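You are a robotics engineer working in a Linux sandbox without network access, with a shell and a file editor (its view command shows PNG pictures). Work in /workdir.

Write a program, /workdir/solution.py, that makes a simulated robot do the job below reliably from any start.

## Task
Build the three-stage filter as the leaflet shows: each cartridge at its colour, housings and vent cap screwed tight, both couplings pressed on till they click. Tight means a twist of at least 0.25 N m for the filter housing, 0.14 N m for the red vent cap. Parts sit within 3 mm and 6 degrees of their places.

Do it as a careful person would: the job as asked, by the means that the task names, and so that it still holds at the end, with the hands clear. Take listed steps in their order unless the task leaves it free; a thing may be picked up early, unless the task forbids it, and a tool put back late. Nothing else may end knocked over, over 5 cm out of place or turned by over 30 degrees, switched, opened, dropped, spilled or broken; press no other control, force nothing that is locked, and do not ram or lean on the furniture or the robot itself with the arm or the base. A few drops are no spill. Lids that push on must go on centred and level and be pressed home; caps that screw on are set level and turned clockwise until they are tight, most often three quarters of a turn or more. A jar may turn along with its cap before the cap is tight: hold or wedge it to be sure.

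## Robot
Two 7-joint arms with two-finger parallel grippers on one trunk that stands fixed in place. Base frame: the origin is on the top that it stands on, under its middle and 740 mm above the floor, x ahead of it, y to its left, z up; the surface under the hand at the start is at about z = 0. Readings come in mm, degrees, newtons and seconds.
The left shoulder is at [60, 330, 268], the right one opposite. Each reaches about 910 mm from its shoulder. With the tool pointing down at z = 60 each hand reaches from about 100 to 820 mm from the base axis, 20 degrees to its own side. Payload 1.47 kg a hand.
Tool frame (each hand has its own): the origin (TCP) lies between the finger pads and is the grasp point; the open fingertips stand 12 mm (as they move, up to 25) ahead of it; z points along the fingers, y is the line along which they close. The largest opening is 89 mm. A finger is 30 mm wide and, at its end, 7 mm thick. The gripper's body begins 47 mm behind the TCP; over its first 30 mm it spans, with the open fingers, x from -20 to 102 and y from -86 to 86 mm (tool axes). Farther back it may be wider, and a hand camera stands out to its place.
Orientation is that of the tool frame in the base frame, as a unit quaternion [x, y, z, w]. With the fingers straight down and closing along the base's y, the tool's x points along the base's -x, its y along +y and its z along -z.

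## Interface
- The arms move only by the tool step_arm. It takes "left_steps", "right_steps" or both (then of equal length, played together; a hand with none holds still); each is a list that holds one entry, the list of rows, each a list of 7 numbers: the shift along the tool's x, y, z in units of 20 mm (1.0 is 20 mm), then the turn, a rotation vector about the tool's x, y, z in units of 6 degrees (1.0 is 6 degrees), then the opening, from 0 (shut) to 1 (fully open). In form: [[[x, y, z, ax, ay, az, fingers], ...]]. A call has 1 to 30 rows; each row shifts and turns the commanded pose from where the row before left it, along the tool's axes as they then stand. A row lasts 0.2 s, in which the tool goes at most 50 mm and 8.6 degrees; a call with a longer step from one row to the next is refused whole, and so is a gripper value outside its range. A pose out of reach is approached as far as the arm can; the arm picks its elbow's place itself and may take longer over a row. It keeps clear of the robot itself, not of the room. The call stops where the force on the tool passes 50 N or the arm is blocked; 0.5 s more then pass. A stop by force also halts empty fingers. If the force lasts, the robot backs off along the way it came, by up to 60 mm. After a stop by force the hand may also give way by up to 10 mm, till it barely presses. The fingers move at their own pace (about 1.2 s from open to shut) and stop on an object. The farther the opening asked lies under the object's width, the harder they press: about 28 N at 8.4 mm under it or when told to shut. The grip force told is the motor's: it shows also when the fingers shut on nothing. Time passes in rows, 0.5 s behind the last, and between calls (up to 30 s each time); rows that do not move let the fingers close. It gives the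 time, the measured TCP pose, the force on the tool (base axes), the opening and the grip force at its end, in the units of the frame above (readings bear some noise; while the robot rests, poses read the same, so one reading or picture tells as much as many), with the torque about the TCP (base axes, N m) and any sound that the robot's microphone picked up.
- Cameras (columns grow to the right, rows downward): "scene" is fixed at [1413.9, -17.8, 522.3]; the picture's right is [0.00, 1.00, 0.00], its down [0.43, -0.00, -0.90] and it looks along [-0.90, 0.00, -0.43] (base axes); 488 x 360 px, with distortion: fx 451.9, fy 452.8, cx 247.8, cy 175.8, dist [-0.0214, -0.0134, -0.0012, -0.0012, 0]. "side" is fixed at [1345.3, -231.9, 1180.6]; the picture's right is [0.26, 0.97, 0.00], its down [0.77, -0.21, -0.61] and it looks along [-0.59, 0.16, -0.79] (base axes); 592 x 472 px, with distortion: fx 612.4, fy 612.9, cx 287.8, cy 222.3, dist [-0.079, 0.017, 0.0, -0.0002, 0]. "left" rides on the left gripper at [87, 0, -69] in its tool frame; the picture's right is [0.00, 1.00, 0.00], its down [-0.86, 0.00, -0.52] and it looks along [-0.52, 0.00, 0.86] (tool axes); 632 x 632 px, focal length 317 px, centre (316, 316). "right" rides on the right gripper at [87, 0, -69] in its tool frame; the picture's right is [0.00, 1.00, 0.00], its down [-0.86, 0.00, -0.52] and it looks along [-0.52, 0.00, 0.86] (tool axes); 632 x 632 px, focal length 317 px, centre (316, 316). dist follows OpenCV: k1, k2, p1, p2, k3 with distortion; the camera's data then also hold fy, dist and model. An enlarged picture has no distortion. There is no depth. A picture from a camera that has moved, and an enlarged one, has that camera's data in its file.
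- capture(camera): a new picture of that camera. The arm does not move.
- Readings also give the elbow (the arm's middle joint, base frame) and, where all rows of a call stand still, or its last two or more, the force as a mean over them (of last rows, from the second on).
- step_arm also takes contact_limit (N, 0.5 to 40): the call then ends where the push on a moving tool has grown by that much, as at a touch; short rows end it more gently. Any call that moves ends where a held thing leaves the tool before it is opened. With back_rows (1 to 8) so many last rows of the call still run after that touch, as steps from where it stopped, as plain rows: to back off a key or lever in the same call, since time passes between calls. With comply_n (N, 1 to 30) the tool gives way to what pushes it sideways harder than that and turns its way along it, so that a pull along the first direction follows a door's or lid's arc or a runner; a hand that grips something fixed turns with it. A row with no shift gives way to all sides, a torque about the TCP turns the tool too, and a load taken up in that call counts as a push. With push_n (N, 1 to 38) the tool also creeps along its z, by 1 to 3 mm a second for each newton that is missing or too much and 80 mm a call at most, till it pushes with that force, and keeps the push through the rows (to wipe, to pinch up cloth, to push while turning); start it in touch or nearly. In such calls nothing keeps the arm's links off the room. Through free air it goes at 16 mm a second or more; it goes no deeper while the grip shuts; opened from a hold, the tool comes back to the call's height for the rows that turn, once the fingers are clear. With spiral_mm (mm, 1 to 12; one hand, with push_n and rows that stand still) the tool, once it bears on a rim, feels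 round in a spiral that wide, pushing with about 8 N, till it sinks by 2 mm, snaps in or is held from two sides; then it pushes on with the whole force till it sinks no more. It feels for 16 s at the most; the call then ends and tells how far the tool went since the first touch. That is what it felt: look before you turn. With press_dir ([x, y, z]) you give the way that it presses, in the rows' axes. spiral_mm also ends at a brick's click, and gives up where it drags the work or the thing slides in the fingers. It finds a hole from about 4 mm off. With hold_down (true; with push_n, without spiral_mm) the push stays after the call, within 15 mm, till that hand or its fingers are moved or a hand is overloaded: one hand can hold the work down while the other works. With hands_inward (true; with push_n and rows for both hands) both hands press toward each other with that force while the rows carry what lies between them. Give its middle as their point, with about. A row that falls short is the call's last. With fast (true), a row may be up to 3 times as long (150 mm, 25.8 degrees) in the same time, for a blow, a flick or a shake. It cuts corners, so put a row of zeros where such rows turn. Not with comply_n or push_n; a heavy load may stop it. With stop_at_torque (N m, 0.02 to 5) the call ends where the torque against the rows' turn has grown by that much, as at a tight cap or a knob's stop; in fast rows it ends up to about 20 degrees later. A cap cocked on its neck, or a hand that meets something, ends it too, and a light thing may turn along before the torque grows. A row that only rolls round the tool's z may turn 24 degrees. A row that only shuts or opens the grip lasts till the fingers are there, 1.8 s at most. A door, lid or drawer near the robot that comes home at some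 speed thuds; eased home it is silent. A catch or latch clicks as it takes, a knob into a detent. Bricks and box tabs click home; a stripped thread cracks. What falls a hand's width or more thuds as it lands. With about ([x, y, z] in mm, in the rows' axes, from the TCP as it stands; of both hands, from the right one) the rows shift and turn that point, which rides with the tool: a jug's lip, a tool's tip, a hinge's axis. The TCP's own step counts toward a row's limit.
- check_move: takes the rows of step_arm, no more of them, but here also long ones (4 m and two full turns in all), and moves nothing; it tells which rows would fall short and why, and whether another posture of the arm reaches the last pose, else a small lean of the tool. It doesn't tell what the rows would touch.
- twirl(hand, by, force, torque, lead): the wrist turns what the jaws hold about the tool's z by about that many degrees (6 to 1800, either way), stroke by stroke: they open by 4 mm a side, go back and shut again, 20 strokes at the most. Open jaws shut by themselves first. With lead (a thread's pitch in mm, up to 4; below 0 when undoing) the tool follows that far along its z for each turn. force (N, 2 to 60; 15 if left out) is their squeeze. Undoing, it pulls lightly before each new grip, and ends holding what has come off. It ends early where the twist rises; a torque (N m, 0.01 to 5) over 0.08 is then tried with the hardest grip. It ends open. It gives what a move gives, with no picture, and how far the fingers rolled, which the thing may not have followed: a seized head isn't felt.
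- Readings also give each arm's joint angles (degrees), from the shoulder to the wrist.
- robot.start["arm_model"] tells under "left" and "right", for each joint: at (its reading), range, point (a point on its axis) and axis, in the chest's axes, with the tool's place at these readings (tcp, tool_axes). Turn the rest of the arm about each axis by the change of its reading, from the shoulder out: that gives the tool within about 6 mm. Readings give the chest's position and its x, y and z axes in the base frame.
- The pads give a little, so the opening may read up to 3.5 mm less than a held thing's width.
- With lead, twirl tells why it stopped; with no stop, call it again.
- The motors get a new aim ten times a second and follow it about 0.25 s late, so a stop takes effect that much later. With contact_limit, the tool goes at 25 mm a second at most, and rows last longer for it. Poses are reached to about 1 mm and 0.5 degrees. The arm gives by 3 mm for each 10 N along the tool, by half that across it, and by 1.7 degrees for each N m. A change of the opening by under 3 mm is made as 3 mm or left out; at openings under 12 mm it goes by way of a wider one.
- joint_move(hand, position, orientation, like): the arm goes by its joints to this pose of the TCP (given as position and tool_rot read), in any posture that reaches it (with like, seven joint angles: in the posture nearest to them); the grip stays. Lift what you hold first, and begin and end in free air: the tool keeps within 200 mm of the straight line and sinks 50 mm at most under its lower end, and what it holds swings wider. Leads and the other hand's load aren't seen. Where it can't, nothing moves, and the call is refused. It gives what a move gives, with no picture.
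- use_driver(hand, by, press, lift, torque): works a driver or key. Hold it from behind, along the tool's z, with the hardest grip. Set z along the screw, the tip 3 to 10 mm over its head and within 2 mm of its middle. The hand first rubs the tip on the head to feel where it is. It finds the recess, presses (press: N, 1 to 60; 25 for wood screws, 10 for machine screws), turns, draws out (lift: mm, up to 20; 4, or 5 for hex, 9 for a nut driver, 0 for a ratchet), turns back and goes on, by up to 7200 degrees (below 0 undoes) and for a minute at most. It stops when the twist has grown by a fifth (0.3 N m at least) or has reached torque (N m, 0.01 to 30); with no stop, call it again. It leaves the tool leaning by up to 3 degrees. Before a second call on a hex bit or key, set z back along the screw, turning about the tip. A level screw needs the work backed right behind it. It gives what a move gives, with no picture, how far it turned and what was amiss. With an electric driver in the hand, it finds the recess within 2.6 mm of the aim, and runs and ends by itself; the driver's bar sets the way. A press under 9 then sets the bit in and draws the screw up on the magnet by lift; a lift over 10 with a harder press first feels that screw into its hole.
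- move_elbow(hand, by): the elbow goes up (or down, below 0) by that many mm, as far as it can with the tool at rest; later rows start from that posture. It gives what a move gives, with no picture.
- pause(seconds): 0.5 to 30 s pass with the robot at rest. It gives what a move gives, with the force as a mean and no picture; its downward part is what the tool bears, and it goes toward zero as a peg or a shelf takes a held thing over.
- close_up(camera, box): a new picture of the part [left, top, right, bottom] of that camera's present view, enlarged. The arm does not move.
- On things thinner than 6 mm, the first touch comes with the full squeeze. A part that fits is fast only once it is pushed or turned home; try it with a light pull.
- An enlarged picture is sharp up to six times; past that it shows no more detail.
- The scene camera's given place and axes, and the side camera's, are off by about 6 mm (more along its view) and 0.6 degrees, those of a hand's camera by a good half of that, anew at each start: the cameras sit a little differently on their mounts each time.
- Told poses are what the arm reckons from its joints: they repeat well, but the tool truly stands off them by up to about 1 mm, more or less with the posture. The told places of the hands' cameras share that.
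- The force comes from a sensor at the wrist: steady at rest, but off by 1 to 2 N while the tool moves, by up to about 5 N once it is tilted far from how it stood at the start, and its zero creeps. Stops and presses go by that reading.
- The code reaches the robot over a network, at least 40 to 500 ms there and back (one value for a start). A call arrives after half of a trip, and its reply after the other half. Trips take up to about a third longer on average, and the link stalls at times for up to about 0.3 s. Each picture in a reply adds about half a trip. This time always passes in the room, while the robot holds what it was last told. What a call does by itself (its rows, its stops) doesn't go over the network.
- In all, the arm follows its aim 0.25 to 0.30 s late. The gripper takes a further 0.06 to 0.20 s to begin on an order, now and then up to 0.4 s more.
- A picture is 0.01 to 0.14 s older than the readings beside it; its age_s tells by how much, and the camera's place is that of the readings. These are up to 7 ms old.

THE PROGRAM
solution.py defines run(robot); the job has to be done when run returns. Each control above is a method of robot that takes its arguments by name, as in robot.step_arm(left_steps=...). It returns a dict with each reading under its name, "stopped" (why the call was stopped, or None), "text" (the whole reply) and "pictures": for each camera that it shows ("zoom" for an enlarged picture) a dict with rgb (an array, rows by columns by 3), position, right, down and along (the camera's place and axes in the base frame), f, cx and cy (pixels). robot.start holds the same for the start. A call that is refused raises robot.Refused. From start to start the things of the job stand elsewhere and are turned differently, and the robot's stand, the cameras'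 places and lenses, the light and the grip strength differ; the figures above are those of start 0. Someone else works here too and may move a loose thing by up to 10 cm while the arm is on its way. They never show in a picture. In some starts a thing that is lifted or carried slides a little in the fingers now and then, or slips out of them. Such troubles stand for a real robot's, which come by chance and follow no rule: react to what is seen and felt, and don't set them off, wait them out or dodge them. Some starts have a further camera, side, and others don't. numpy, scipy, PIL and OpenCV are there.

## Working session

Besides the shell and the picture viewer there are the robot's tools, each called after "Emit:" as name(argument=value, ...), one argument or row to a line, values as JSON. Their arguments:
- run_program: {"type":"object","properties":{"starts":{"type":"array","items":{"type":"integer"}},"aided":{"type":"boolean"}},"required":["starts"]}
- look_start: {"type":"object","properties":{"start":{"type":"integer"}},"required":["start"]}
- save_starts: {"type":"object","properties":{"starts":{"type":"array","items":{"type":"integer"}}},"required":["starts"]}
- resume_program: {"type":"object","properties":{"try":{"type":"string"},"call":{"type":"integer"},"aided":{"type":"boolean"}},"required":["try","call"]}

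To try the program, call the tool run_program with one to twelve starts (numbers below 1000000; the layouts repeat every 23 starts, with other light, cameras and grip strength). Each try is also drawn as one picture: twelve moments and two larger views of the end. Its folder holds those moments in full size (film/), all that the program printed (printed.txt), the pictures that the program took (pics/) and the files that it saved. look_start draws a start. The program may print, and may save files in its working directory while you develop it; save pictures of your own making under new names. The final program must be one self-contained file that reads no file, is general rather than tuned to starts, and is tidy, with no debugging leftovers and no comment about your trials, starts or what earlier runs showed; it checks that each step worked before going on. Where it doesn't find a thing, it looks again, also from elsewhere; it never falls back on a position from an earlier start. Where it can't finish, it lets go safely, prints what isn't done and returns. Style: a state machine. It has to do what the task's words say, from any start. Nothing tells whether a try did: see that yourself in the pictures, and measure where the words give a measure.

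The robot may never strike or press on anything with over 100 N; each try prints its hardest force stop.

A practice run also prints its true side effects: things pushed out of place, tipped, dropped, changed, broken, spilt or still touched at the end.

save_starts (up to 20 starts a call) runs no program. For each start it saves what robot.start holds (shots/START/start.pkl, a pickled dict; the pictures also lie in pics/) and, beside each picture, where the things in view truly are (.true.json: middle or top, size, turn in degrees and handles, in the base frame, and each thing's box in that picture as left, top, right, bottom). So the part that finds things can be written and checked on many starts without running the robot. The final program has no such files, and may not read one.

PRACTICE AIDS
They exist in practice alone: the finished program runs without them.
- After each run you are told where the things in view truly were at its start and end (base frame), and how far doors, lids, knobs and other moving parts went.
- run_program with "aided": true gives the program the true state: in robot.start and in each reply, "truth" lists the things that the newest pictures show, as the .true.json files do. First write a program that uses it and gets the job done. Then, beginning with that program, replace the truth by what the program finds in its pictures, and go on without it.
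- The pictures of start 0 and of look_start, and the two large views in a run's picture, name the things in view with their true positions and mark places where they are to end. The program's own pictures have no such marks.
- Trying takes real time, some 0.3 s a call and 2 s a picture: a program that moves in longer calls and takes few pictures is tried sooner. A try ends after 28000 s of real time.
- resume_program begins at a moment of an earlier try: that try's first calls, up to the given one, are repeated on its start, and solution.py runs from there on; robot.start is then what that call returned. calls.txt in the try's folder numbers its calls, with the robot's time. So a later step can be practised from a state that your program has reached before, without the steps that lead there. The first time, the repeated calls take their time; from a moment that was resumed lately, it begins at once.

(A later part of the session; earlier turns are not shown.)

```bash
cd /workdir && cat src/d_vision.py src/e_things.py
```

```text
# ---------------------------------------------------------------- seeing

LENS = np.array([87.0, 0.0, -69.0])
# A bias is what an arm's readings are off by: its camera's shift and turn, then the arm's own shift.
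LIKELY_BIAS = np.array([3, 3, 3, 0.4, 0.4, 0.4, 1, 1, 1])


def hand_solids(tool, opening):
    """The parts of a hand that hide things from its camera."""
    y, tip = opening / 2, fingertip(opening)
    solids = [box(tool, [-30, -70, -150], [30, 70, -44])]
    for low, high in (([-17, y + 1, tip - 40], [17, y + 9, tip + 1]),
                      ([-10, y + 6, tip - 50], [10, y + 22, tip - 5]),
                      ([-17, y, -90], [17, 92, tip - 38])):
        solids.append(box(tool, low, high))
        solids.append(box(tool, [low[0], -high[1], low[2]], [high[0], -low[1], high[2]]))
    return solids


class View:
    """A picture from a hand's camera. All views of one arm share its bias."""

    def __init__(self, picture, bias, screens):
        axes = np.array([picture["right"], picture["down"], picture["along"]], float).T
        self.told = Pose(np.array(picture["position"], float), Rotation.from_matrix(axes).as_matrix())
        self.bias, self.focal = bias, picture["f"]
        self.centre = np.array([picture["cx"], picture["cy"]]) - 0.5
        self.size = np.array(picture["rgb"].shape[1::-1])
        self.screens, self.shadows = screens, {}
        self.hide_behind([])
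        logs = np.log(cv2.GaussianBlur(picture["rgb"].astype(np.float32), (0, 0), 0.8) + 8)
        red, green, blue = np.moveaxis(logs, -1, 0)
        self.tones = np.stack([red - green, blue - green, (red + green + blue) / 3])
        plain = (np.hypot(*self.tones[:2]) < 0.2) & (green > 4.2)
        if plain.mean() > 0.03:
            self.tones -= np.median(self.tones[:, plain], axis=1)[:, None, None]
        self.maps = {}

    def camera(self, change=0.0):
        bias = self.bias + change
        return self.told.shifted(bias[6:]).then(Pose(bias[:3], turn(bias[3:6])))

    def hide_behind(self, solids):
        """From now on, what lies behind these solids or the robot counts as not seen."""
        rows, columns = np.indices(self.size[::-1] // 4 + 1) * 4 + 1.5
        rays = np.stack([columns - self.centre[0], rows - self.centre[1], 0 * rows + self.focal], -1)
        camera = self.camera()
        rays = rays / self.focal @ camera.axes.T
        self.shadows = {solid: self.shadows[solid] if solid in self.shadows
                        else solid.ray_lengths(camera.at, rays) for solid in self.screens + solids}
        self.depths = np.min([np.full(rays.shape[:2], np.inf), *self.shadows.values()], 0)

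    def project(self, points, camera=None):
        """Pixels and depths of points."""
        local = (camera or self.camera()).local(points)
        depth = np.maximum(local[..., 2], 1.0)
        return local[..., :2] * (self.focal / depth)[..., None] + self.centre, depth

    def sees(self, pixels, depth):
        inside = ((pixels > 2) & (pixels < self.size - 3)).all(-1) & (depth > 1)
        return inside & (depth < self.read(self.depths, pixels / 4 - 0.4))

    @staticmethod
    def read(image, pixels):
        index = np.clip(pixels + 0.5, 0, np.array(image.shape[::-1]) - 1).astype(int)
        return image[index[..., 1], index[..., 0]]

    def map(self, colour):
        """How much each pixel has of a colour: about 0 on the table, 1 on that colour."""
        if colour not in self.maps:
            self.maps[colour] = np.float32(COLOURS[colour](*self.tones))
        return self.maps[colour]


def share(values):
    return np.clip(values, 0, 1)


def spread_out(values):
    return cv2.dilate(np.float32(values), np.ones((7, 7)))


def closed_up(values):
    return cv2.morphologyEx(np.float32(values), cv2.MORPH_CLOSE, np.ones((7, 7)))


COLOURS = {
    "red": lambda r, b, tone: share((r + b) / 0.6),
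    "blue": lambda r, b, tone: share((b - r) / 0.7),
    "green": lambda r, b, tone: share(np.minimum(-r, -b) / 0.22),
    "brass": lambda r, b, tone: share((-b - np.abs(r)) / 0.5),
    "orange": lambda r, b, tone: share(np.minimum(r, -b) / 0.4),
    "wood": lambda r, b, tone: share(np.minimum(r / 0.2, -b / 0.3)),
    "cream": lambda r, b, tone: np.clip((r - b) / 0.15, -0.7, 1.7) * share((tone + 0.8) / 0.3),
    "light": lambda r, b, tone: np.clip(tone, -0.5, 0.8) / 0.35,
    "paper": lambda r, b, tone: closed_up(np.clip(tone, -0.5, 0.8) / 0.35),
    "dark": lambda r, b, tone: np.clip(-tone, -0.2, 1.5) / 0.6,
    "inlet": lambda r, b, tone: spread_out(share((b - r) / 0.7)) * spread_out(share((-b - np.abs(r)) / 0.5)),
}


class Band:
    """A coloured stretch of a round body. At a closed end, the end face has that colour too."""

    def __init__(self, colour, low, high, radius, closed=(True, True), offset=(0, 0), faces=None):
        self.colour, self.ends, self.radius = colour, (low, high), radius
        self.closed, self.offset, self.faces = closed, np.array([*offset, 0.0]), faces

    def outline(self, eye, count):
        """Points of the outline as seen from eyes, the way along it at each, and the way out."""
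        eye = eye - self.offset
        middle = np.arctan2(eye[:, 1], eye[:, 0])[:, None]
        limb = np.arccos(np.minimum(self.radius / length(eye[:, :2]), 1))[:, None]
        steps = (np.arange(count) + 0.5) / count
        pieces = []
        for z, sign, closed in zip(self.ends, (-1, 1), self.closed):
            behind = (closed & (sign * (eye[:, 2] - z) > 0))[:, None]
            span = np.where(behind, 2 * np.pi - 2 * limb, 2 * limb)
            out = heading(np.degrees(middle + np.where(behind, limb, -limb) + span * steps))
            along = np.cross(UP, out) * (self.radius * span / count)[..., None]
            pieces.append((self.radius * out + z * UP, along, np.where(behind[..., None], out, sign * UP)))
        height = self.ends[1] - self.ends[0]
        steps = steps[::2] + 0.5 / count if height < self.radius else steps
        for sign in (-1, 1):
            out = heading(np.degrees(middle + sign * limb + 0 * steps))
            points = self.radius * out + (self.ends[0] + height * steps)[:, None] * UP
            pieces.append((points, 0 * out + UP * height / len(steps) * (limb > 0)[..., None], out))
        points, along, out = (np.concatenate(piece, 1) for piece in zip(*pieces))
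        if self.faces:
            along = along * (self.faces * (eye[:, 2] - self.ends[0]) > 0)[:, None, None]
        return points + self.offset, along, out


class Face:
    """A coloured flat polygon that shows from one side."""

    def __init__(self, colour, corners, side):
        self.colour, self.corners, self.side = colour, np.array(corners, float), np.array(side, float)

    def outline(self, eye, count):
        edges = np.roll(self.corners, -1, 0) - self.corners
        counts = np.ceil(1.5 * count * length(edges) / length(edges).max()).astype(int)
        middle = self.corners.mean(0)
        points = np.vstack([corner + edge * ((np.arange(n) + 0.5) / n)[:, None]
                            for corner, edge, n in zip(self.corners, edges, counts)])
        shown = ((eye - middle) @ self.side > 0)[:, None, None]
        along = np.repeat(edges / counts[:, None], counts, 0) * shown
        return points + 0 * along, along, points - middle + 0 * along


def trace(figure, at, axes, view, count):
    """A figure's outline in a view, for several poses: its points in the thing's frame, their
    pixels, outward normals, pixels to a mm, the length each stands for, and which ones show."""
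    camera = view.camera()
    eye = np.einsum("nji,nj->ni", axes, camera.at - at)
    local, along, out = figure.outline(eye, count)
    normal = np.cross(along, unit(local - eye[:, None]))
    extent = length(normal)
    normal = unit(normal) * np.sign((normal * out).sum(-1))[..., None]
    back = np.swapaxes(axes, 1, 2)
    points = at[:, None] + local @ back
    pixels, depth = view.project(points, camera)
    outward = view.project(points + normal @ back, camera)[0] - pixels
    return local, pixels, unit(outward), length(outward), extent, view.sees(pixels, depth) & (extent > 0)


def evidence(figures, at, axes, views, margin, count=4):
    """For several poses, how clearly the pictures show the figures' outlines: 0 to 1."""
    total, weight = np.zeros(len(at)), np.zeros(len(at))
    for view in views:
        found, shown, whole = 0.0, 0.0, 1e-6
        for figure in figures:
            _, pixels, normals, scale, extent, seen = trace(figure, at, axes, view, count)
            step = normals * np.maximum(margin * scale, 1.5)[..., None]
            image = view.map(figure.colour)
            contrast = np.clip(view.read(image, pixels - step) - view.read(image, pixels + step), -0.3, 1)
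            found += (contrast * extent * seen).sum(1)
            shown += (extent * seen).sum(1)
            whole += extent.sum(1)
        total += found / whole
        weight += shown / whole
    return total / (weight + 0.15 * np.sqrt(len(views)))


def find_edges(figure, pose, view, reach):
    """Outline points (thing's frame), with normal, nearest colour edge and pixel noise of each."""
    local, pixels, normals, scale, extent, seen = (
        v[0] for v in trace(figure, pose.at[None], pose.axes[None], view, 16))
    stride = np.maximum(reach * scale / 12, 0.45)
    offsets = np.arange(-16, 17)
    probes = np.float32(pixels[:, None] + (stride[:, None] * offsets)[..., None] * normals[:, None])
    profiles = cv2.remap(view.map(figure.colour), probes[..., 0], probes[..., 1], cv2.INTER_LINEAR,
                         borderMode=cv2.BORDER_REPLICATE)
    drop = -5.0 * gaussian_filter1d(profiles, 2.0, axis=1, order=1)
    best = (np.minimum(drop, 1.5) * np.exp(-(offsets / 18) ** 2))[:, 3:-3].argmax(1) + 3
    before, peak, after = (drop[np.arange(len(best)), best + k] for k in (-1, 0, 1))
    place = offsets[best] + np.clip(0.5 * (before - after) / (before - 2 * peak + after - 1e-9), -0.5, 0.5)
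    good = seen & (peak > 0.2) & (peak >= np.maximum(before, after))
    noise = 2 * stride * np.sqrt(np.maximum(1, 12 * stride / np.maximum(extent * scale, 1e-3)))
    edges = pixels + (place * stride)[:, None] * normals
    return local[good], normals[good], edges[good], noise[good], 2 * stride[good]


def adjust(figures, pose, views, freedom, reaches, biases=()):
    """Shifts and turns a pose until the figures' outlines lie on the pictures' edges.

    Each row of freedom is a likely error of the pose: a shift and a turn, in base axes.
    The given biases are corrected along with it, and the outlines may swell or shrink a little."""
    freedom, count = np.array(freedom, float), len(freedom)
    values = np.concatenate([np.zeros(count + 1), *(bias / LIKELY_BIAS for bias in biases)])

    def moved(values):
        change = values[:count] @ freedom
        return Pose(pose.at + change[:3], turn(change[3:]) @ pose.axes)

    def biases_in(values):
        return values[count + 1:].reshape(-1, len(LIKELY_BIAS)) * LIKELY_BIAS

    def misfits(values):
        now, tried = moved(values), biases_in(values)
        errors = []
        for view, (local, normals, edges, noise, tolerance) in zip(views, samples):
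            change = sum(new - bias for new, bias in zip(tried, biases) if bias is view.bias)
            pixels, depth = view.project(now.place(local), view.camera(change))
            miss = ((pixels - edges) * normals).sum(1) + 0.3 * values[count] * view.focal / depth
            errors.append(np.sign(miss) * np.sqrt(np.log1p((miss / tolerance) ** 2)) * tolerance / noise)
        return np.concatenate(errors + [values])

    for reach in reaches:
        samples = [[np.concatenate(v) for v in zip(*(find_edges(f, moved(values), view, reach) for f in figures))]
                   for view in views]
        values = least_squares(misfits, values, max_nfev=10).x
        for bias, new in zip(biases, biases_in(values)):
            bias[:] = new
    return moved(values)


def freedom(shift=0.0, lift=0.0, lean=0.0, spin=0.0):
    """Likely errors of a pose, for adjust."""
    rows = np.diag([shift, shift, lift, lean, lean, spin])
    return rows[rows.any(1)]


# ---------------------------------------------------------------- the things of the job

Hold = namedtuple("Hold", "tool width spare")
Hold.__doc__ = """A way to hold a round part: the tool's pose in the part's frame, coming from its
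x side; the width between the fingers; and how much less deep they may reach."""


def across(radius, grips):
    """Holds across a round part. A grip gives the fingers' angle to its axis (0 is from the upper
    end), where along the axis they cross it, and how far their tips reach past that point."""
    holds = []
    for slant, along, depth in grips:
        z = -turn([0, 1, 0], slant)[:, 2]
        at = along * UP + (depth - fingertip(2 * radius)) * z
        for side in (1, -1) if slant else (1,):
            holds.append(Hold(Pose(at, frame(z, [0, side, 0])), 2 * radius, max(depth - 2, 0) if slant else 0))
    return holds


def end_to_end(height):
    at = np.array([fingertip(height) - 8, 0, 0])
    return [Hold(Pose(at, frame([-1, 0, 0], side * UP)), height, 3) for side in (1, -1)]


class Kind:
    """A sort of thing. Its figures are what shows in pictures; the key is a colour that marks a
    spot round the anchor. A round part's z runs from its middle to the end that is mounted on top."""

    def __init__(self, name, figures, key, solids=(), anchor=(0, 0, 0), spot=20.0, grain=6.0,
                 radius=0.0, height=0.0, holds=()):
        self.name, self.figures, self.key, self.anchor = name, figures, key, np.array(anchor, float)
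        self.spot, self.grain, self.radius, self.height = spot, grain, radius, height
        self.solids = solids or [post(radius, -height / 2, height / 2)]
        self.holds = holds

    def balls(self):
        """A round part as balls in its own frame."""
        rim = self.radius * heading(np.arange(0, 360, 30))
        levels = np.linspace(-self.height / 2, self.height / 2, int(self.height / 20) + 2)
        return np.array([[x, y, z, 0] for x, y, _ in rim for z in levels])


def post(radius, low, high, spot=(0, 0)):
    return cylinder([*spot, low], [*spot, high], radius)


def rectangle(x, y_low, z_low, y_high, z_high):
    return [[-x, y_low, z_low], [x, y_low, z_low], [x, y_high, z_high], [-x, y_high, z_high]]


OPEN = (False, False)
VENT = (157.0, 20.0)
NIPPLES = {"blue": (-200.0, -12.0), "green": (200.0, -12.0)}
BOSSES = {"white": (-90.0, 0.0), "black": (0.0, 0.0), "orange": (90.0, 0.0)}
BOSS_TOP = 52.0
PEGS = [(-85.0, 0.0), (0.0, 0.0), (85.0, 0.0)]
PEG_TOP = 22.0

FITTINGS = [Band("red", 36, 46, 7.75, offset=VENT), Band("brass", 46, 55, 2.75, offset=VENT)] + [
    band for colour, spot in NIPPLES.items()
    for band in (Band(colour, 36, 38.5, 12.75, offset=spot), Band("brass", 38.5, 55, 5.75, offset=spot))]
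MANIFOLD = Kind(
    "manifold", [Face("light", rectangle(223, -37, 35, 37, 35), UP)] + FITTINGS, "inlet",
    [box(WORLD, [-225, -39, 0], [225, 39, 36]), box(WORLD, [-248, -12, 0], [248, 12, 9]), post(7.75, 36, 55, VENT)]
    + [solid for spot in BOSSES.values() for solid in (post(22.3, 36, BOSS_TOP, spot), post(5.75, 52, 75, spot))]
    + [solid for spot in NIPPLES.values() for solid in (post(12.75, 36, 38.5, spot), post(5.75, 36, 56, spot))],
    anchor=(*NIPPLES["blue"], 42), spot=14, grain=8)
LEAFLET = Kind(
    "leaflet", [Face("paper", rectangle(210, -97, 3, 52, 261), [0, -0.87, 0.5]),
                Face("paper", rectangle(210, -97, 2, 96, 2), [0, 0.87, -0.1])], "paper",
    [box(Pose(np.array([0, -97.0, 0]), turn([-1, 0, 0], 29.7)), [-211, -2, 0], [211, 4, 303]),
     box(WORLD, [-211, -97, 0], [211, 97, 3]), box(WORLD, [-127, 20, 0], [127, 84, 200])], spot=40, grain=12)
BOARD = Kind(
    "seal board", [Face("wood", rectangle(125, -35, 8, 35, 8), UP)], "wood",
    [box(WORLD, [-125, -35, 0], [125, 35, 8])] + [post(20, 8, PEG_TOP, spot) for spot in PEGS],
    anchor=(0, 0, 10), spot=50, grain=8)
RING = Kind("seal ring", [Band("red", -2, 2, 29.1)], "red", spot=55, grain=5, radius=29, height=5)
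CAP = Kind(
    "vent cap", [Band("red", -1.1, 9, 12.6)], "red", grain=5, radius=12.5, height=20,
    holds=across(12.5, [(0, 10, 12), (15, 4, 5), (30, 1, 0), (50, -3, 0), (90, 3, 8), (130, 6, 0)]))
HOUSING = Kind(
    "housing", [Band("blue", -57, -43.2, 28.5, (True, False)), Band("blue", 45.5, 56, 29)], "blue",
    spot=60, grain=8, radius=28.5, height=114,
    holds=across(28.5, [(0, 57, 21), (45, 20, 14), (30, 32, 14), (60, 12, 14), (75, 5, 14), (90, 0, 14),
                        (105, -6, 14), (120, -12, 14), (135, -20, 14), (150, -32, 14)]))
CARTRIDGES = {
    name: Kind(f"{name} cartridge", [Band(colour, -34, 37, 17, OPEN), Band("light", 41, 42, 17.5, faces=1),
                                     Band("light", -42, -41, 17.5, faces=-1)], colour,
               spot=30, radius=17.5, height=84,
               holds=across(17.5, [(0, 42, 28), (15, 25, 12), (30, 18, 10), (45, 10, 10), (60, 8, 10),
                                   (90, 0, 12), (125, -8, 10)]))
    for name, colour in (("orange", "orange"), ("black", "dark"), ("white", "cream"))
}
COUPLINGS = {
    name: Kind(f"{name} coupling", [Band(name, -23.5, 0, 12.5, (True, False)),
                                    Band("dark", 6.5, 23.3, 5.4, (False, True))], name,
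               [post(12.5, -23.5, 0), post(10.5, 0, 7), post(6, 7, 23.5)],
               anchor=(0, 0, -12), grain=5, radius=12.5, height=47,
               holds=across(12.5, [(0, -1, 15.5), (20, -10, 4), (50, -17, 0), (35, -11, 0), (50, -8, 0),
                                   (70, -12, 4), (90, -12, 8), (110, -12, 4), (130, -7, 0)])
               + end_to_end(47) + across(5.5, [(0, 23.5, 14), (35, 14, 2), (50, 15, 3)]))
    for name in NIPPLES
}

Seat = namedtuple("Seat", "kind spot meets rests ends")
Seat.__doc__ = """A part's place on the manifold, with the heights of the part's middle
where it first meets its seat, where it rests on it, and where it is home."""

ASSEMBLY = [
    [Seat(CAP, VENT, 65, 59, 56)],
    [Seat(RING, spot, 78, 43, 37.2) for spot in BOSSES.values()],
    [Seat(CARTRIDGES[name], spot, 117, 93, 93) for name, spot in BOSSES.items()],
    [Seat(HOUSING, spot, 192, 105, 96) for spot in BOSSES.values()],
    [Seat(COUPLINGS[name], spot, 79, 74, 62.5) for name, spot in NIPPLES.items()],
]


def search(kind, stances, views, area, most=4, tries=9000):
    """Likely poses of a thing within a box on the table, with their scores, best first.
    A stance is a height with axes."""
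    found = []
    xs, ys = (np.arange(-half, half, kind.grain) for half in area.half[:2])
    cells = level(area.pose.place(grid(xs, ys, [0.0])))
    for height, group in itertools.groupby(stances, lambda stance: stance[0]):
        axes = np.array([stance[1] for stance in group])
        anchors = axes @ kind.anchor
        total, seen = 0.0, 0.3
        for view in views:
            pixels, depth = view.project(cells + UP * (height + anchors[0, 2]))
            shown = view.sees(pixels, depth)
            total, seen = total + view.read(view.map(kind.key), pixels) * shown, seen + shown
        plan = (total / seen).reshape(len(xs), len(ys))
        blob = kind.spot / kind.grain / 3
        peaks = cv2.GaussianBlur(plan, (0, 0), blob) - cv2.GaussianBlur(plan, (0, 0), 3 * blob)
        spots = cells[np.argsort(-peaks.ravel())[:min(1500, tries // len(axes))]]
        at = (spots[:, None] - level(anchors) + UP * height).reshape(-1, 3)
        all_axes = np.tile(axes, (len(spots), 1, 1))
        scores = evidence(kind.figures, at, all_axes, views, 0.8 * kind.grain, 3)
        for _ in range(most):
            best = scores.argmax()
            found.append((scores[best], Pose(at[best], all_axes[best])))
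            alike = np.abs(all_axes - all_axes[best]).max((1, 2)) < 0.7
            scores[alike & (length(at - at[best]) < kind.spot)] = -1
    found.sort(key=lambda entry: -entry[0])
    reaches = kind.grain * np.array([2, 1.2, 0.7, 0.4])
    poses = [adjust(kind.figures, pose, views, freedom(shift=reaches[0], spin=15), reaches)
             for _, pose in found[:2 * most]]
    return sorted([(score(kind, pose, views), pose) for pose in poses], key=lambda entry: -entry[0])


def score(kind, pose, views):
    return np.mean([evidence(kind.figures, pose.at[None], pose.axes[None], views, kind.grain / k, 8) for k in (2, 5)])


def turned_stances(yaws):
    return [(0.0, turn(UP, yaw)) for yaw in yaws]


def resting_stances(kind):
    """The ways in which a round part can rest on the table."""
    standing = [(kind.height / 2, np.eye(3))]
    if kind is RING:
        return standing
    return standing + [(kind.radius, frame(heading(yaw))) for yaw in range(0, 360, 20)]
```

```bash
cd /workdir && cat src/f_scene.py src/g_plan.py tmp/z_debug.py; cat tmp/build.sh tmp/res.sh tmp/lg.sh tmp/ed.py
```

```text
# ---------------------------------------------------------------- the model of the table top

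WORK_AREA = box(WORLD, [-200, -680, 0], [1000, 680, 0])
LEAST_SCORE = 0.25
LEAFLET_MARGIN = 6.0


class Thing:
    """One thing on the table. Its pose is None while it isn't known."""

    def __init__(self, kind, margin=1.0):
        self.kind, self.margin = kind, margin
        self.seat, self.is_inspected, self.is_home = None, False, False
        self.put(None)

    def put(self, pose):
        self.pose = pose
        self.shape = [solid.moved(pose) for solid in self.kind.solids] if pose else []
        self.keep_off(self.margin)

    def keep_off(self, margin):
        self.margin, self.solids = margin, [solid.moved(WORLD, margin) for solid in self.shape]


class Scene:
    def __init__(self):
        self.manifold, self.leaflet, self.board = Thing(MANIFOLD, 0.0), Thing(LEAFLET, LEAFLET_MARGIN), Thing(BOARD)
        kinds = [RING] * 3 + [HOUSING] * 3 + [*CARTRIDGES.values(), CAP, *COUPLINGS.values()]
        self.parts = [Thing(kind) for kind in kinds]
        self.things = [self.manifold, self.leaflet, self.board] + self.parts

    def seat_pose(self, seat, height):
        return Pose(self.manifold.pose.place([*seat.spot, height]), np.eye(3))

    def is_on_peg(self, ring):
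        return min(length(level(ring.pose.at - self.board.pose.place([*peg, 0]))) for peg in PEGS) < 25

    def is_flat_on_peg(self, ring):
        return self.is_on_peg(ring) and angle(ring.pose.axes[:, 2], UP) < 9

    def missing(self):
        return [thing for thing in self.things if not thing.pose]

    def solids(self, *without):
        """The obstacles; among them is a fence against the room, which the cameras don't survey."""
        spots = np.array([thing.pose.at for thing in self.parts if thing.pose] + [np.zeros(3)])
        low, high = np.minimum(spots.min(0) + 150, [60, -330, 0]), np.maximum(spots.max(0) - 150, [0, 330, 0])
        fence = Outside(box(WORLD, [low[0], low[1], -500], [900, high[1], 800]), 345)
        return [TABLE, fence] + MAST + [s for t in self.things if t not in without for s in t.solids]

    def screen(self, views, *without):
        solids = [solid for thing in self.things if thing not in without for solid in thing.shape]
        for view in views:
            view.hide_behind(solids)

    def find(self, thing, views, area=WORK_AREA):
        """Searches the views for a thing, and puts it where it shows best."""
        kind, tries = thing.kind, 9000
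        self.screen(views, thing)
        if kind is MANIFOLD:
            stances = turned_stances(np.arange(0, 360, 2.5))
        elif kind is LEAFLET:
            stances = turned_stances(bearing(self.manifold.pose.axes[:, 0]) + np.arange(-40, 41, 5))
            area, tries = box(self.manifold.pose, [-250, 110, 0], [250, 400, 0]), 30000
        else:
            stances = turned_stances(np.arange(0, 180, 5)) if kind is BOARD else resting_stances(kind)
        others = MAST + PEDESTALS + [s for t in self.things if t is not thing for s in t.shape]
        thing.put(None)
        for value, pose in search(kind, stances, views, area, tries=tries):
            core = np.array([[pose.place(solid.pose.at) for solid in kind.solids]])
            if value > LEAST_SCORE and clearance(core, np.zeros(core.shape[1]), others)[0] > 0.6 * kind.radius:
                thing.put(pose)
                return

    def find_ring(self, ring, views):
        """Looks for a ring on the board's free pegs, then on the table."""
        self.screen(views, ring)
        taken = [part.pose.at for part in self.parts if part.kind is RING and part.pose]
        for peg in PEGS if self.board.pose else []:
            pose = Pose(self.board.pose.place([*peg, PEG_TOP - 0.7]), np.eye(3))
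            if all(length(pose.at - at) > 40 for at in taken):
                pose = adjust(RING.figures, pose, views, freedom(shift=4), [6, 3])
                if score(RING, pose, views) > LEAST_SCORE:
                    ring.put(pose)
                    return
        self.find(ring, views)

    def measure(self, thing, views, errors, reaches=(5, 2.5, 1.2)):
        """Corrects a thing's pose by the views; tells whether they show it there."""
        self.screen(views, thing)
        pose = adjust(thing.kind.figures, thing.pose, views, errors, reaches)
        is_there = score(thing.kind, pose, views) > LEAST_SCORE
        if is_there:
            thing.put(pose)
        return is_there

    def find_missing(self, views):
        for thing in self.missing():
            if thing.kind is RING:
                self.find_ring(thing, views)
            elif thing is self.manifold or self.manifold.pose:
                self.find(thing, views)


# ---------------------------------------------------------------- planning

HOVER = 95.0
SIGHT = np.array([-np.sin(np.radians(15)), 0.0, np.cos(np.radians(15))])
YAWS = np.arange(0, 360, 15)
RING_LEAN = 18.0
RING_WALL = 21.8
ROLL_ANGLE = 25.0

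Reach = namedtuple("Reach", "cost arm posture poses opening")
Reach.__doc__ = """A posture that an arm travels to, and the poses that it then goes through straight."""

Transfer = namedtuple("Transfer", "cost hold pick stop")
Transfer.__doc__ = """How a part is taken, and the spot where it is put down on its way, if any."""


def cheapest(plans):
    return min(filter(None, plans), key=lambda plan: plan.cost, default=None)


def descent(pose, height):
    """Poses from that height straight down to a pose."""
    return [pose.shifted(UP * z) for z in np.linspace(height, 0, int(height / 45) + 2)]


def from_above(spot, tips, opening, yaw):
    """The upright tool over a spot, with its fingertips at a height and closing along a bearing."""
    return Pose(level(spot) + UP * (tips + fingertip(opening)), frame(-UP, heading(yaw)))


def viewing(eye, target, yaw):
    """The tool's pose with its camera at the eye and the target well clear of the fingers."""
    axes = frame(target - eye, heading(yaw)) @ frame(SIGHT, [0, 1, 0]).T
    return Pose(eye - axes @ LENS, axes)


def is_lying(pose):
    return abs(pose.axes[2, 2]) < 0.7


def spins(pose):
    """A round part's pose, spun about its axis to each side that a hand may come from, with costs."""
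    axis = pose.axes[:, 2]
    if not is_lying(pose):
        return [(0.0, Pose(pose.at, frame(axis, heading(yaw)))) for yaw in YAWS]
    axes = frame(axis, np.cross(axis, UP))
    return [(abs(roll) / 25, Pose(pose.at, axes @ turn(UP, roll))) for roll in (0, -12, 12, -22, 22, -32, 32)]


def tipping(centre, toward, side):
    """Poses that pinch a ring from outside, roll it, and leave it leaning on its peg."""
    pinch = from_above(centre, PEG_TOP - 6.5, 58, bearing(side * toward))
    pivot = level(centre) + 25 * toward + (PEG_TOP - 4) * UP
    rolled = pinch.turned(turn(np.cross(UP, toward), 13), pivot).shifted(-0.4 * UP)
    return [pinch, rolled, rolled.shifted(10 * toward - 4 * UP)]


class Planner:
    def __init__(self, scene, arms):
        self.scene, self.arms = scene, arms

    def other(self, arm):
        return self.arms[1 - self.arms.index(arm)]

    @staticmethod
    def best_reach(arm, options, balls, solids, opening, near=None):
        """The cheapest of the options, each a cost with poses, that an arm can go through."""
        hands = np.array([poses[-1].place(balls[:, :3]) for _, poses in options])
        room = clearance(hands, balls[:, 3], [s for s in solids if s is not TABLE] + PEDESTALS, 18.0)
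        costs = np.array([cost for cost, _ in options]) + (18 - room) / 8
        usable = np.minimum(room, (hands[..., 2] - balls[:, 3]).min(1)) > LEAST_GAP
        best = None
        for i in np.argsort(costs):
            if best and best.cost < costs[i] + 0.6:
                break
            found = usable[i] and arm.posture_for(options[i][1], balls, solids, near)
            if found and (not best or costs[i] + found[1] < best.cost):
                best = Reach(costs[i] + found[1], arm, found[0], options[i][1], opening)
        return best

    def either_arm(self, options, balls, solids, opening, arms=None):
        return cheapest(self.best_reach(arm, options, balls, solids, opening, arm.joints)
                        for arm in arms or self.arms)

    def viewpoint(self, target, distance, thing=None, shun=(), arms=None):
        """A reach from which a hand's camera sees a point; best from another side, and rolled
        another way, than in the views to shun."""
        screens = MAST + PEDESTALS + [s for t in self.scene.things if t is not thing for s in t.shape]
        options = []
        for slope, yaw in itertools.product((25, 8, 40), range(0, 360, 45)):
            eye = target + distance * turn(heading(yaw), slope) @ UP
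            rays = target + grid([-15, 15], [-15, 15], [5]) - eye
            cost = 4 * (ray_lengths(eye, rays, screens) < 1).mean() + abs(slope - 25) / 30
            cost += sum(max(50 - angle(eye - target, view.told.at - target), 0) / 12 for view in shun)
            for roll in (0, -70, 70, 180):
                tool = viewing(eye, target, yaw + roll)
                likeness = sum(max(120 - angle(tool.axes[:, 1], view.told.axes[:, 0]), 0) / 60 for view in shun)
                options.append((cost + likeness + abs(roll) / 200, [tool]))
        balls = hand_balls(FULL_OPENING) + [0, 0, 0, 20]
        return self.either_arm(options, balls, self.scene.solids(), FULL_OPENING, arms)

    def pick(self, arm, part, pose, hold):
        """A reach that takes a part at a pose. Where the table is in the way, the fingers reach less deep."""
        solids = self.scene.solids(part)
        for extra, play in ((0, 16), (1, 8)):
            balls, options = np.vstack([hand_balls(hold.width), hand_balls(hold.width + play)]), []
            for cost, spun in spins(pose):
                tool = spun.then(hold.tool)
                lowest = (tool.place(balls[:, :3])[:, 2] - balls[:, 3]).min()
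                back = np.clip((2 - lowest) / max(-tool.axes[2, 2], 0.1), 0, hold.spare)
                options.append((cost + extra + back / 12, descent(tool.backed(back), HOVER)))
            reach = self.best_reach(arm, options, balls, solids, hold.width + play)
            if reach:
                return reach
        return None

    def place(self, arm, part, goals, hold, height):
        """A reach that lowers a part from a height to one of the goals, each a cost with a pose."""
        options = [(cost, descent(goal.then(hold.tool), height)) for cost, goal in goals]
        balls = np.vstack([hand_balls(hold.width), hand_balls(hold.width + 10)])
        return self.best_reach(arm, options, balls, self.scene.solids(part), hold.width + 10)

    def mounting(self, arm, part, seat, hold):
        goals = spins(self.scene.seat_pose(seat, seat.rests))
        return self.place(arm, part, goals, hold, seat.meets - seat.rests + 40)

    def holds(self, kind):
        """Each arm with each way to hold a part, and its cost."""
        return [(rank / 6, arm, hold) for rank, hold in enumerate(kind.holds) for arm in self.arms]

    def direct(self, part, pose, seat, mountings):
        """The cheapest way to take a part at a pose and mount it in one go."""
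        best = None
        for i, (cost, arm, hold) in enumerate(self.holds(part.kind)):
            if best and best.cost < cost + 2:
                break
            if i not in mountings:
                mountings[i] = self.mounting(arm, part, seat, hold)
            pick = mountings[i] and self.pick(arm, part, pose, hold)
            best = cheapest([best, pick and Transfer(cost + pick.cost + mountings[i].cost, hold, pick, None)])
        return best

    def free_spots(self, part):
        """Free places among the things on the table, the handiest first."""
        known = [thing.pose.at[:2] for thing in self.scene.things if thing.pose]
        hull = cv2.convexHull(np.float32(known + [arm.linkage.shoulder[:2] for arm in self.arms]))
        cells = grid(np.arange(0, 800, 20), np.arange(-600, 600, 20), [30.0])
        cells = cells[[cv2.pointPolygonTest(hull, tuple(cell[:2]), True) > -10 for cell in cells]]
        solids = [solid for solid in self.scene.solids(part) if solid is not TABLE] + PEDESTALS
        room = clearance(cells[:, None], np.zeros(1), solids, 130.0)
        spans = np.array([length(level(cells - arm.linkage.shoulder)) for arm in self.arms])
        costs = np.where(room > part.kind.height / 2 + 20, np.abs(spans - 450).max(0) / 5 - room, np.inf)
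        spots = []
        while len(spots) < 5 and costs.min() < np.inf:
            spots.append(level(cells[costs.argmin()]))
            costs[length(cells - cells[costs.argmin()]) < 90] = np.inf
        return spots

    def stops(self, arm, part, spot, hold):
        """Poses in which an arm can put a part down at a spot: standing, or lying this way or that."""
        kind = part.kind
        choices = [spins(Pose(spot + UP * kind.height / 2, np.eye(3)))]
        if kind is not RING:
            choices += [spins(Pose(spot + UP * kind.radius, frame(heading(yaw))))[:3] for yaw in range(0, 360, 45)]
        reaches = [self.place(arm, part, goals, hold, HOVER) for goals in choices]
        reaches = sorted(filter(None, reaches), key=lambda reach: reach.cost)
        return [reach.poses[-1].then(hold.tool.inverse()) for reach in reaches]

    def staged(self, part, pose, seat, mountings):
        """A way to take a part at a pose to a free spot, from where it can be mounted."""
        picks = [(cost, hold, self.pick(arm, part, pose, hold)) for cost, arm, hold in self.holds(part.kind)]
        picks = sorted([entry for entry in picks if entry[2]], key=lambda entry: entry[0] / 3 + entry[2].cost)
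        for spot, (_, hold, pick) in itertools.product(self.free_spots(part), picks[:4]):
            for stop in self.stops(pick.arm, part, spot, hold)[:4]:
                if self.direct(part, stop, seat, mountings):
                    return Transfer(pick.cost, hold, pick, stop)
        return None

    def next_transfer(self, pairs):
        """The first of the pairs of part and seat that can be done, with its transfer."""
        for margin in (LEAFLET_MARGIN, -1.0):
            self.scene.leaflet.keep_off(margin)
            mountings = {seat: {} for _, seat in pairs}
            for is_staged, (part, seat) in itertools.product((False, True), pairs):
                plan = self.staged if is_staged else self.direct
                transfer = plan(part, part.pose, seat, mountings[seat])
                if transfer:
                    return part, seat, transfer
        return None

    def rolling(self, part):
        """A reach that sets the fingertips on a lying part, just past its top, and rolls it toward the arm."""
        axis, radius, reaches = part.pose.axes[:, 2], part.kind.radius, []
        balls, own, solids = hand_balls(part.kind.height / 2), part.kind.balls(), self.scene.solids(part)
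        for arm in self.arms:
            home = unit(level(arm.linkage.shoulder - part.pose.at))
            back = unit(home - axis * (home @ axis))
            rolled = part.pose.shifted(1.2 * radius * back + 3 * UP).place(own[:, :3])
            if back @ home < 0.5 or clearance(rolled[None], own[:, 3], solids + PEDESTALS)[0] < 0:
                continue
            touch, options = part.pose.at + radius * turn(np.cross(back, UP), ROLL_ANGLE) @ UP, []
            for tilt, side in itertools.product((50, 40, 60), (1, -1)):
                axes = frame(turn(np.cross(UP, back), tilt) @ -UP, side * axis)
                tool = Pose(touch - axes @ [-15 * np.sign(axes[2, 0]), 0, fingertip(part.kind.height / 2)], axes)
                stroke = back * 4 * radius * np.radians(ROLL_ANGLE)
                options.append((4 * (1 - back @ home), descent(tool, 50) + [tool.shifted(stroke)]))
            reaches.append(self.best_reach(arm, options, balls, solids, part.kind.height / 2))
        return cheapest(reaches)

    def tip(self, ring):
        """A reach that tips a ring up on its peg, best along the board."""
        along = bearing(self.scene.board.pose.axes[:, 0])
        options = []
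        for yaw, side in itertools.product(range(0, 360, 30), (1, -1)):
            pinch, *rest = tipping(ring.pose.at, heading(along + yaw), side)
            options.append((2.0 if yaw % 180 else 0.0, descent(pinch, HOVER) + rest))
        balls = np.vstack([hand_balls(55), hand_balls(64)])
        return self.either_arm(options, balls, self.scene.solids(ring, self.scene.board), 66)

    def pick_ring(self, ring):
        """A reach that takes a ring by its wall, where that stands highest."""
        lean = level(ring.pose.axes[:, 2])
        floor = PEG_TOP if self.scene.is_on_peg(ring) else max(ring.pose.at[2] - 2.5, 2)
        yaws = [bearing(lean)] if length(lean) > 0.1 else YAWS
        options = [(0.0, descent(from_above(ring.pose.at - RING_WALL * heading(yaw), floor, 12, yaw + flip), HOVER))
                   for yaw in yaws for flip in (0, 180)]
        balls = np.vstack([hand_balls(12), hand_balls(24)])
        return self.either_arm(options, balls, self.scene.solids(ring, self.scene.board), 24)

    def mounting_ring(self, arm, ring, seat, hold):
        goals = spins(self.scene.seat_pose(seat, BOSS_TOP + 3))
        options = [(cost, descent(goal.then(hold.tool), HOVER)) for cost, goal in goals]
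        balls = hand_balls(16)
        above = balls[:, 2] < -10
        return self.best_reach(arm, options, balls[above], self.scene.solids(ring), 16)

    def over_seat(self, part, tips, width, opening, sweep=(), yaws=YAWS):
        """A reach with the upright tool over a mounted part, from which the hand can roll through a sweep."""
        spot = self.scene.seat_pose(part.seat, 0).at
        balls = np.vstack([hand_balls(width), hand_balls(opening)])
        for lean, hover in ((0, 70), (0, 45), (1.5, 45), (3, 45)):
            reaches = []
            for arm in self.arms:
                tilt = turn(unit(np.cross(spot - arm.linkage.shoulder, UP)), lean)
                options = []
                for yaw in yaws:
                    poses = [from_above(spot, tips, width, yaw - roll).turned(tilt, spot + UP * tips)
                             for roll in (0, *sweep)]
                    options.append((0.0, descent(poses[0], hover) + poses[1:]))
                reaches.append(self.best_reach(arm, options, balls, self.scene.solids(part), opening, arm.joints))
            if any(reaches):
                return cheapest(reaches)
        return None

    def parking(self, arm, busy):
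        """A folded posture for an arm that clears the other one's postures; None if it may stay."""
        linkage, balls = self.other(arm).linkage, hand_balls(FULL_OPENING)
        tool, (links, radii) = linkage.tool(busy), linkage.link_balls(busy)
        points = np.concatenate([tool.at[:, None] + balls[:, :3] @ np.swapaxes(tool.axes, 1, 2), links], 1)
        folded = np.array([[swing, -25, 0, 65, 0, 90, 0] for swing in range(-160, 161, 20)], float)
        postures = np.vstack([arm.joints, folded[arm.gaps(folded, balls, self.scene.solids()) > TRAVEL_GAP]])
        room = np.array([clearance(points, np.r_[balls[:, 3], radii], arm.linkage.solids(joints), 90.0).min()
                         for joints in postures])
        best = (room - length(postures - arm.joints) / 15).argmax()
        return postures[best] if best else None



# ======== debug
import time,pickle,re
np.set_printoptions(precision=1,suppress=True,linewidth=200)
T0=time.time()
LOG=open('log.txt','w'); DBG={'truth':None,'n':0,'calls':0,'job':None}
def log(*a): print(*a,file=LOG,flush=True)
class Spy:
    def __init__(s,r):
        s.r=r; s.start=dict(r.start); s.Refused=r.Refused
        if RESUME:
            P={c:r.capture(camera=c)['pictures'][c] for c in('left','right')}; s.start['pictures']=P; DBG['calls']=2+RESUME_CALL
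    def __getattr__(s,n):
        def f(**k):
            r=getattr(s.r,n)(**k); DBG['calls']+=1
            if r.get('truth'): DBG['truth']=r['truth']
            h=k.get('hand') or ('left' if 'left_steps' in k else 'right' if 'right_steps' in k else None)
            if n in('step_arm','twirl') or r['stopped']:
                heard=re.findall(r'heard[^\n]*',r['text'])
                log(f"    #{DBG['calls']} {n} {h}",np.array(r[h+'_position']),'F',np.array(r[h+'_contact_force']),'o',r[h+'_opening'],r['stopped'] or '',*heard,*( [re.findall(r'(?:fingers rolled|strokes)[^\n]*',r['text']),'j7',r[h+'_joint angles'][6]] if n=='twirl' else []),'OUT' if 'out of reach' in r['text'] else '')
            return r
        return f
_view=View.__init__
def _init(s,p,m,sc):
    _view(s,p,m,sc); s.rgb=p['rgb']; s.picture=p; s.truth=DBG['truth']
View.__init__=_init
def true_of(t,pose):
    T=[x for x in DBG['truth'] or [] if all(w in x['name'] for w in t.kind.name.split())]
    if not T: return ''
    x=min(T,key=lambda x:length(pose.at-x['centre'])); return f"err {pose.at-x['centre']} ttilt {x['tilt']}"
def draw(v,figs,pose,name):
    im=np.ascontiguousarray(v.rgb[...,::-1])
    for f in figs:
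        _,px,n,sc,ex,seen=trace(f,pose.at[None],pose.axes[None],v,16)
        for p in px[0][seen[0]]: cv2.circle(im,tuple((p*16).astype(int)),20,(0,255,255),-1,cv2.LINE_AA,4)
    cv2.putText(im,name,(5,20),0,.6,(0,255,255),2); cv2.imwrite(f'd_{name}.jpg',im)
_measure=Scene.measure
def _m(s,t,views,errors,*a):
    p0=t.pose; ok=_measure(s,t,views,errors,*a); p=t.pose
    if len(views)<3:
        DBG['n']+=1; name=f"{DBG['n']:03d}_{DBG['state']}"
        log(f"  {name} {t.kind.name} ok={ok} sc={score(t.kind,p,views):.2f} at {p.at} tilt {angle(p.axes[:,2],UP):.1f} moved {p.at-p0.at} {angle(p.axes[:,2],p0.axes[:,2]):.1f}",true_of(t,p))
        draw(views[-1],t.kind.figures,p,name)
        if DBG['truth']: pickle.dump((t.kind.name,tuple(p0),tuple(p),[(v.picture,v.bias.copy(),v.depths,v.truth) for v in views],errors),open(f'm_{name}.pkl','wb'))
    return ok
Scene.measure=_m
def _wrap(n):
    f=getattr(Job,n)
    def g(s):
        DBG['state']=n; t0=time.process_time()
        log(f"{n} call {DBG['calls']} t={s.arms[0].readings['t']:.0f} cpu={t0:.0f} wall={time.time()-T0:.0f}",s.part.kind.name if s.part and n!='choose' else '')
        if n=='choose':
            pickle.dump(dict(things=[(tuple(t.pose) if t.pose else None,[x for st in ASSEMBLY for x in st].index(t.seat) if t.seat else None,t.is_home,t.is_inspected) for t in s.scene.things],mounts=[a.bias for a in s.arms]),open(f"state_{DBG['calls']}.pkl",'wb'))
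        try: r=f(s)
        except Setback as e: log('SETBACK',e); raise
        if n in('calibrate','survey'):
            log('  manifold',s.scene.manifold.pose.at,round(bearing(s.scene.manifold.pose.axes[:,0]),2),[np.round(a.bias,2).tolist() for a in s.arms],'missing',[t.kind.name for t in s.scene.missing()])
            if n=='calibrate': log('  ',[(t.kind.name[:5],true_of(t,t.pose)[4:-8]) for t in s.scene.things[1:] if t.pose])
            if n=='calibrate': pickle.dump([(v.picture,[a.bias is v.bias for a in s.arms].index(True),v.depths) for v in s.views],open('calib.pkl','wb'))
        if n=='choose' and r==s.fetch: log('  plan',s.part.kind.name,s.transfer.pick.arm.side,'slant',round(angle(s.transfer.hold.tool.axes[:,2],-UP)),'stop',s.transfer.stop and s.transfer.stop.at,f'{time.process_time()-t0:.0f}s')
        return r
    g.__name__=n; setattr(Job,n,g)
for n in 'raise_arms survey calibrate look_further inspect choose fetch set_aside set_on_seat tip_ring fetch_ring set_ring press_ring screw_tight press_coupling check recover finish roll_closer put_back give_up'.split(): _wrap(n)
def run(robot):
    j=Job(Spy(robot)); DBG['job']=j
    if RESUME:
        S=pickle.loads(bytes.fromhex(RESUME)); seats=[x for st in ASSEMBLY for x in st]
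        for t,(p,k,h,i) in zip(j.scene.things,S['things']): t.put(p and Pose(*p)); t.seat=None if k is None else seats[k]; t.is_home=h; t.is_inspected=i
        for a,m in zip(j.arms,S['mounts']): a.bias[:len(m)]=m; a.asked=a.opening
        j.is_calibrated=True; j.raise_arms=j.choose; j.arm=j.arms[0]
    j.run(); log('END',DBG['calls'])
RESUME=None; RESUME_CALL=0
#!/bin/bash
# usage: build.sh [extra files] ; concatenates src and extras into solution.py
cd /workdir; cat src/*.py "$@" > solution.py; python3 -m py_compile solution.py && rm -rf __pycache__
#!/bin/bash
# usage: res.sh state.pkl [extras]; builds the debug program that resumes from that state
f=$1; shift
python3 -c "import re;print('RESUME=%r; RESUME_CALL=%s'%(open('$f','rb').read().hex(),re.search(r'state_(\d+)','$f').group(1)))" > /workdir/tmp/z_resume.py
/workdir/tmp/build.sh tmp/z_debug.py tmp/z_resume.py "$@"
#!/bin/bash
# usage: lg.sh run [from-regex]; the log without the rows' readings
grep -v '^    #' /workdir/runs/$1/log.txt | cut -c1-200
def sub(f,a,b):
    f='/workdir/'+(f if '/' in f else 'src/'+f)
    s=open(f).read(); assert s.count(a)>=1,(f,a); open(f,'w').write(s.replace(a,b))
```

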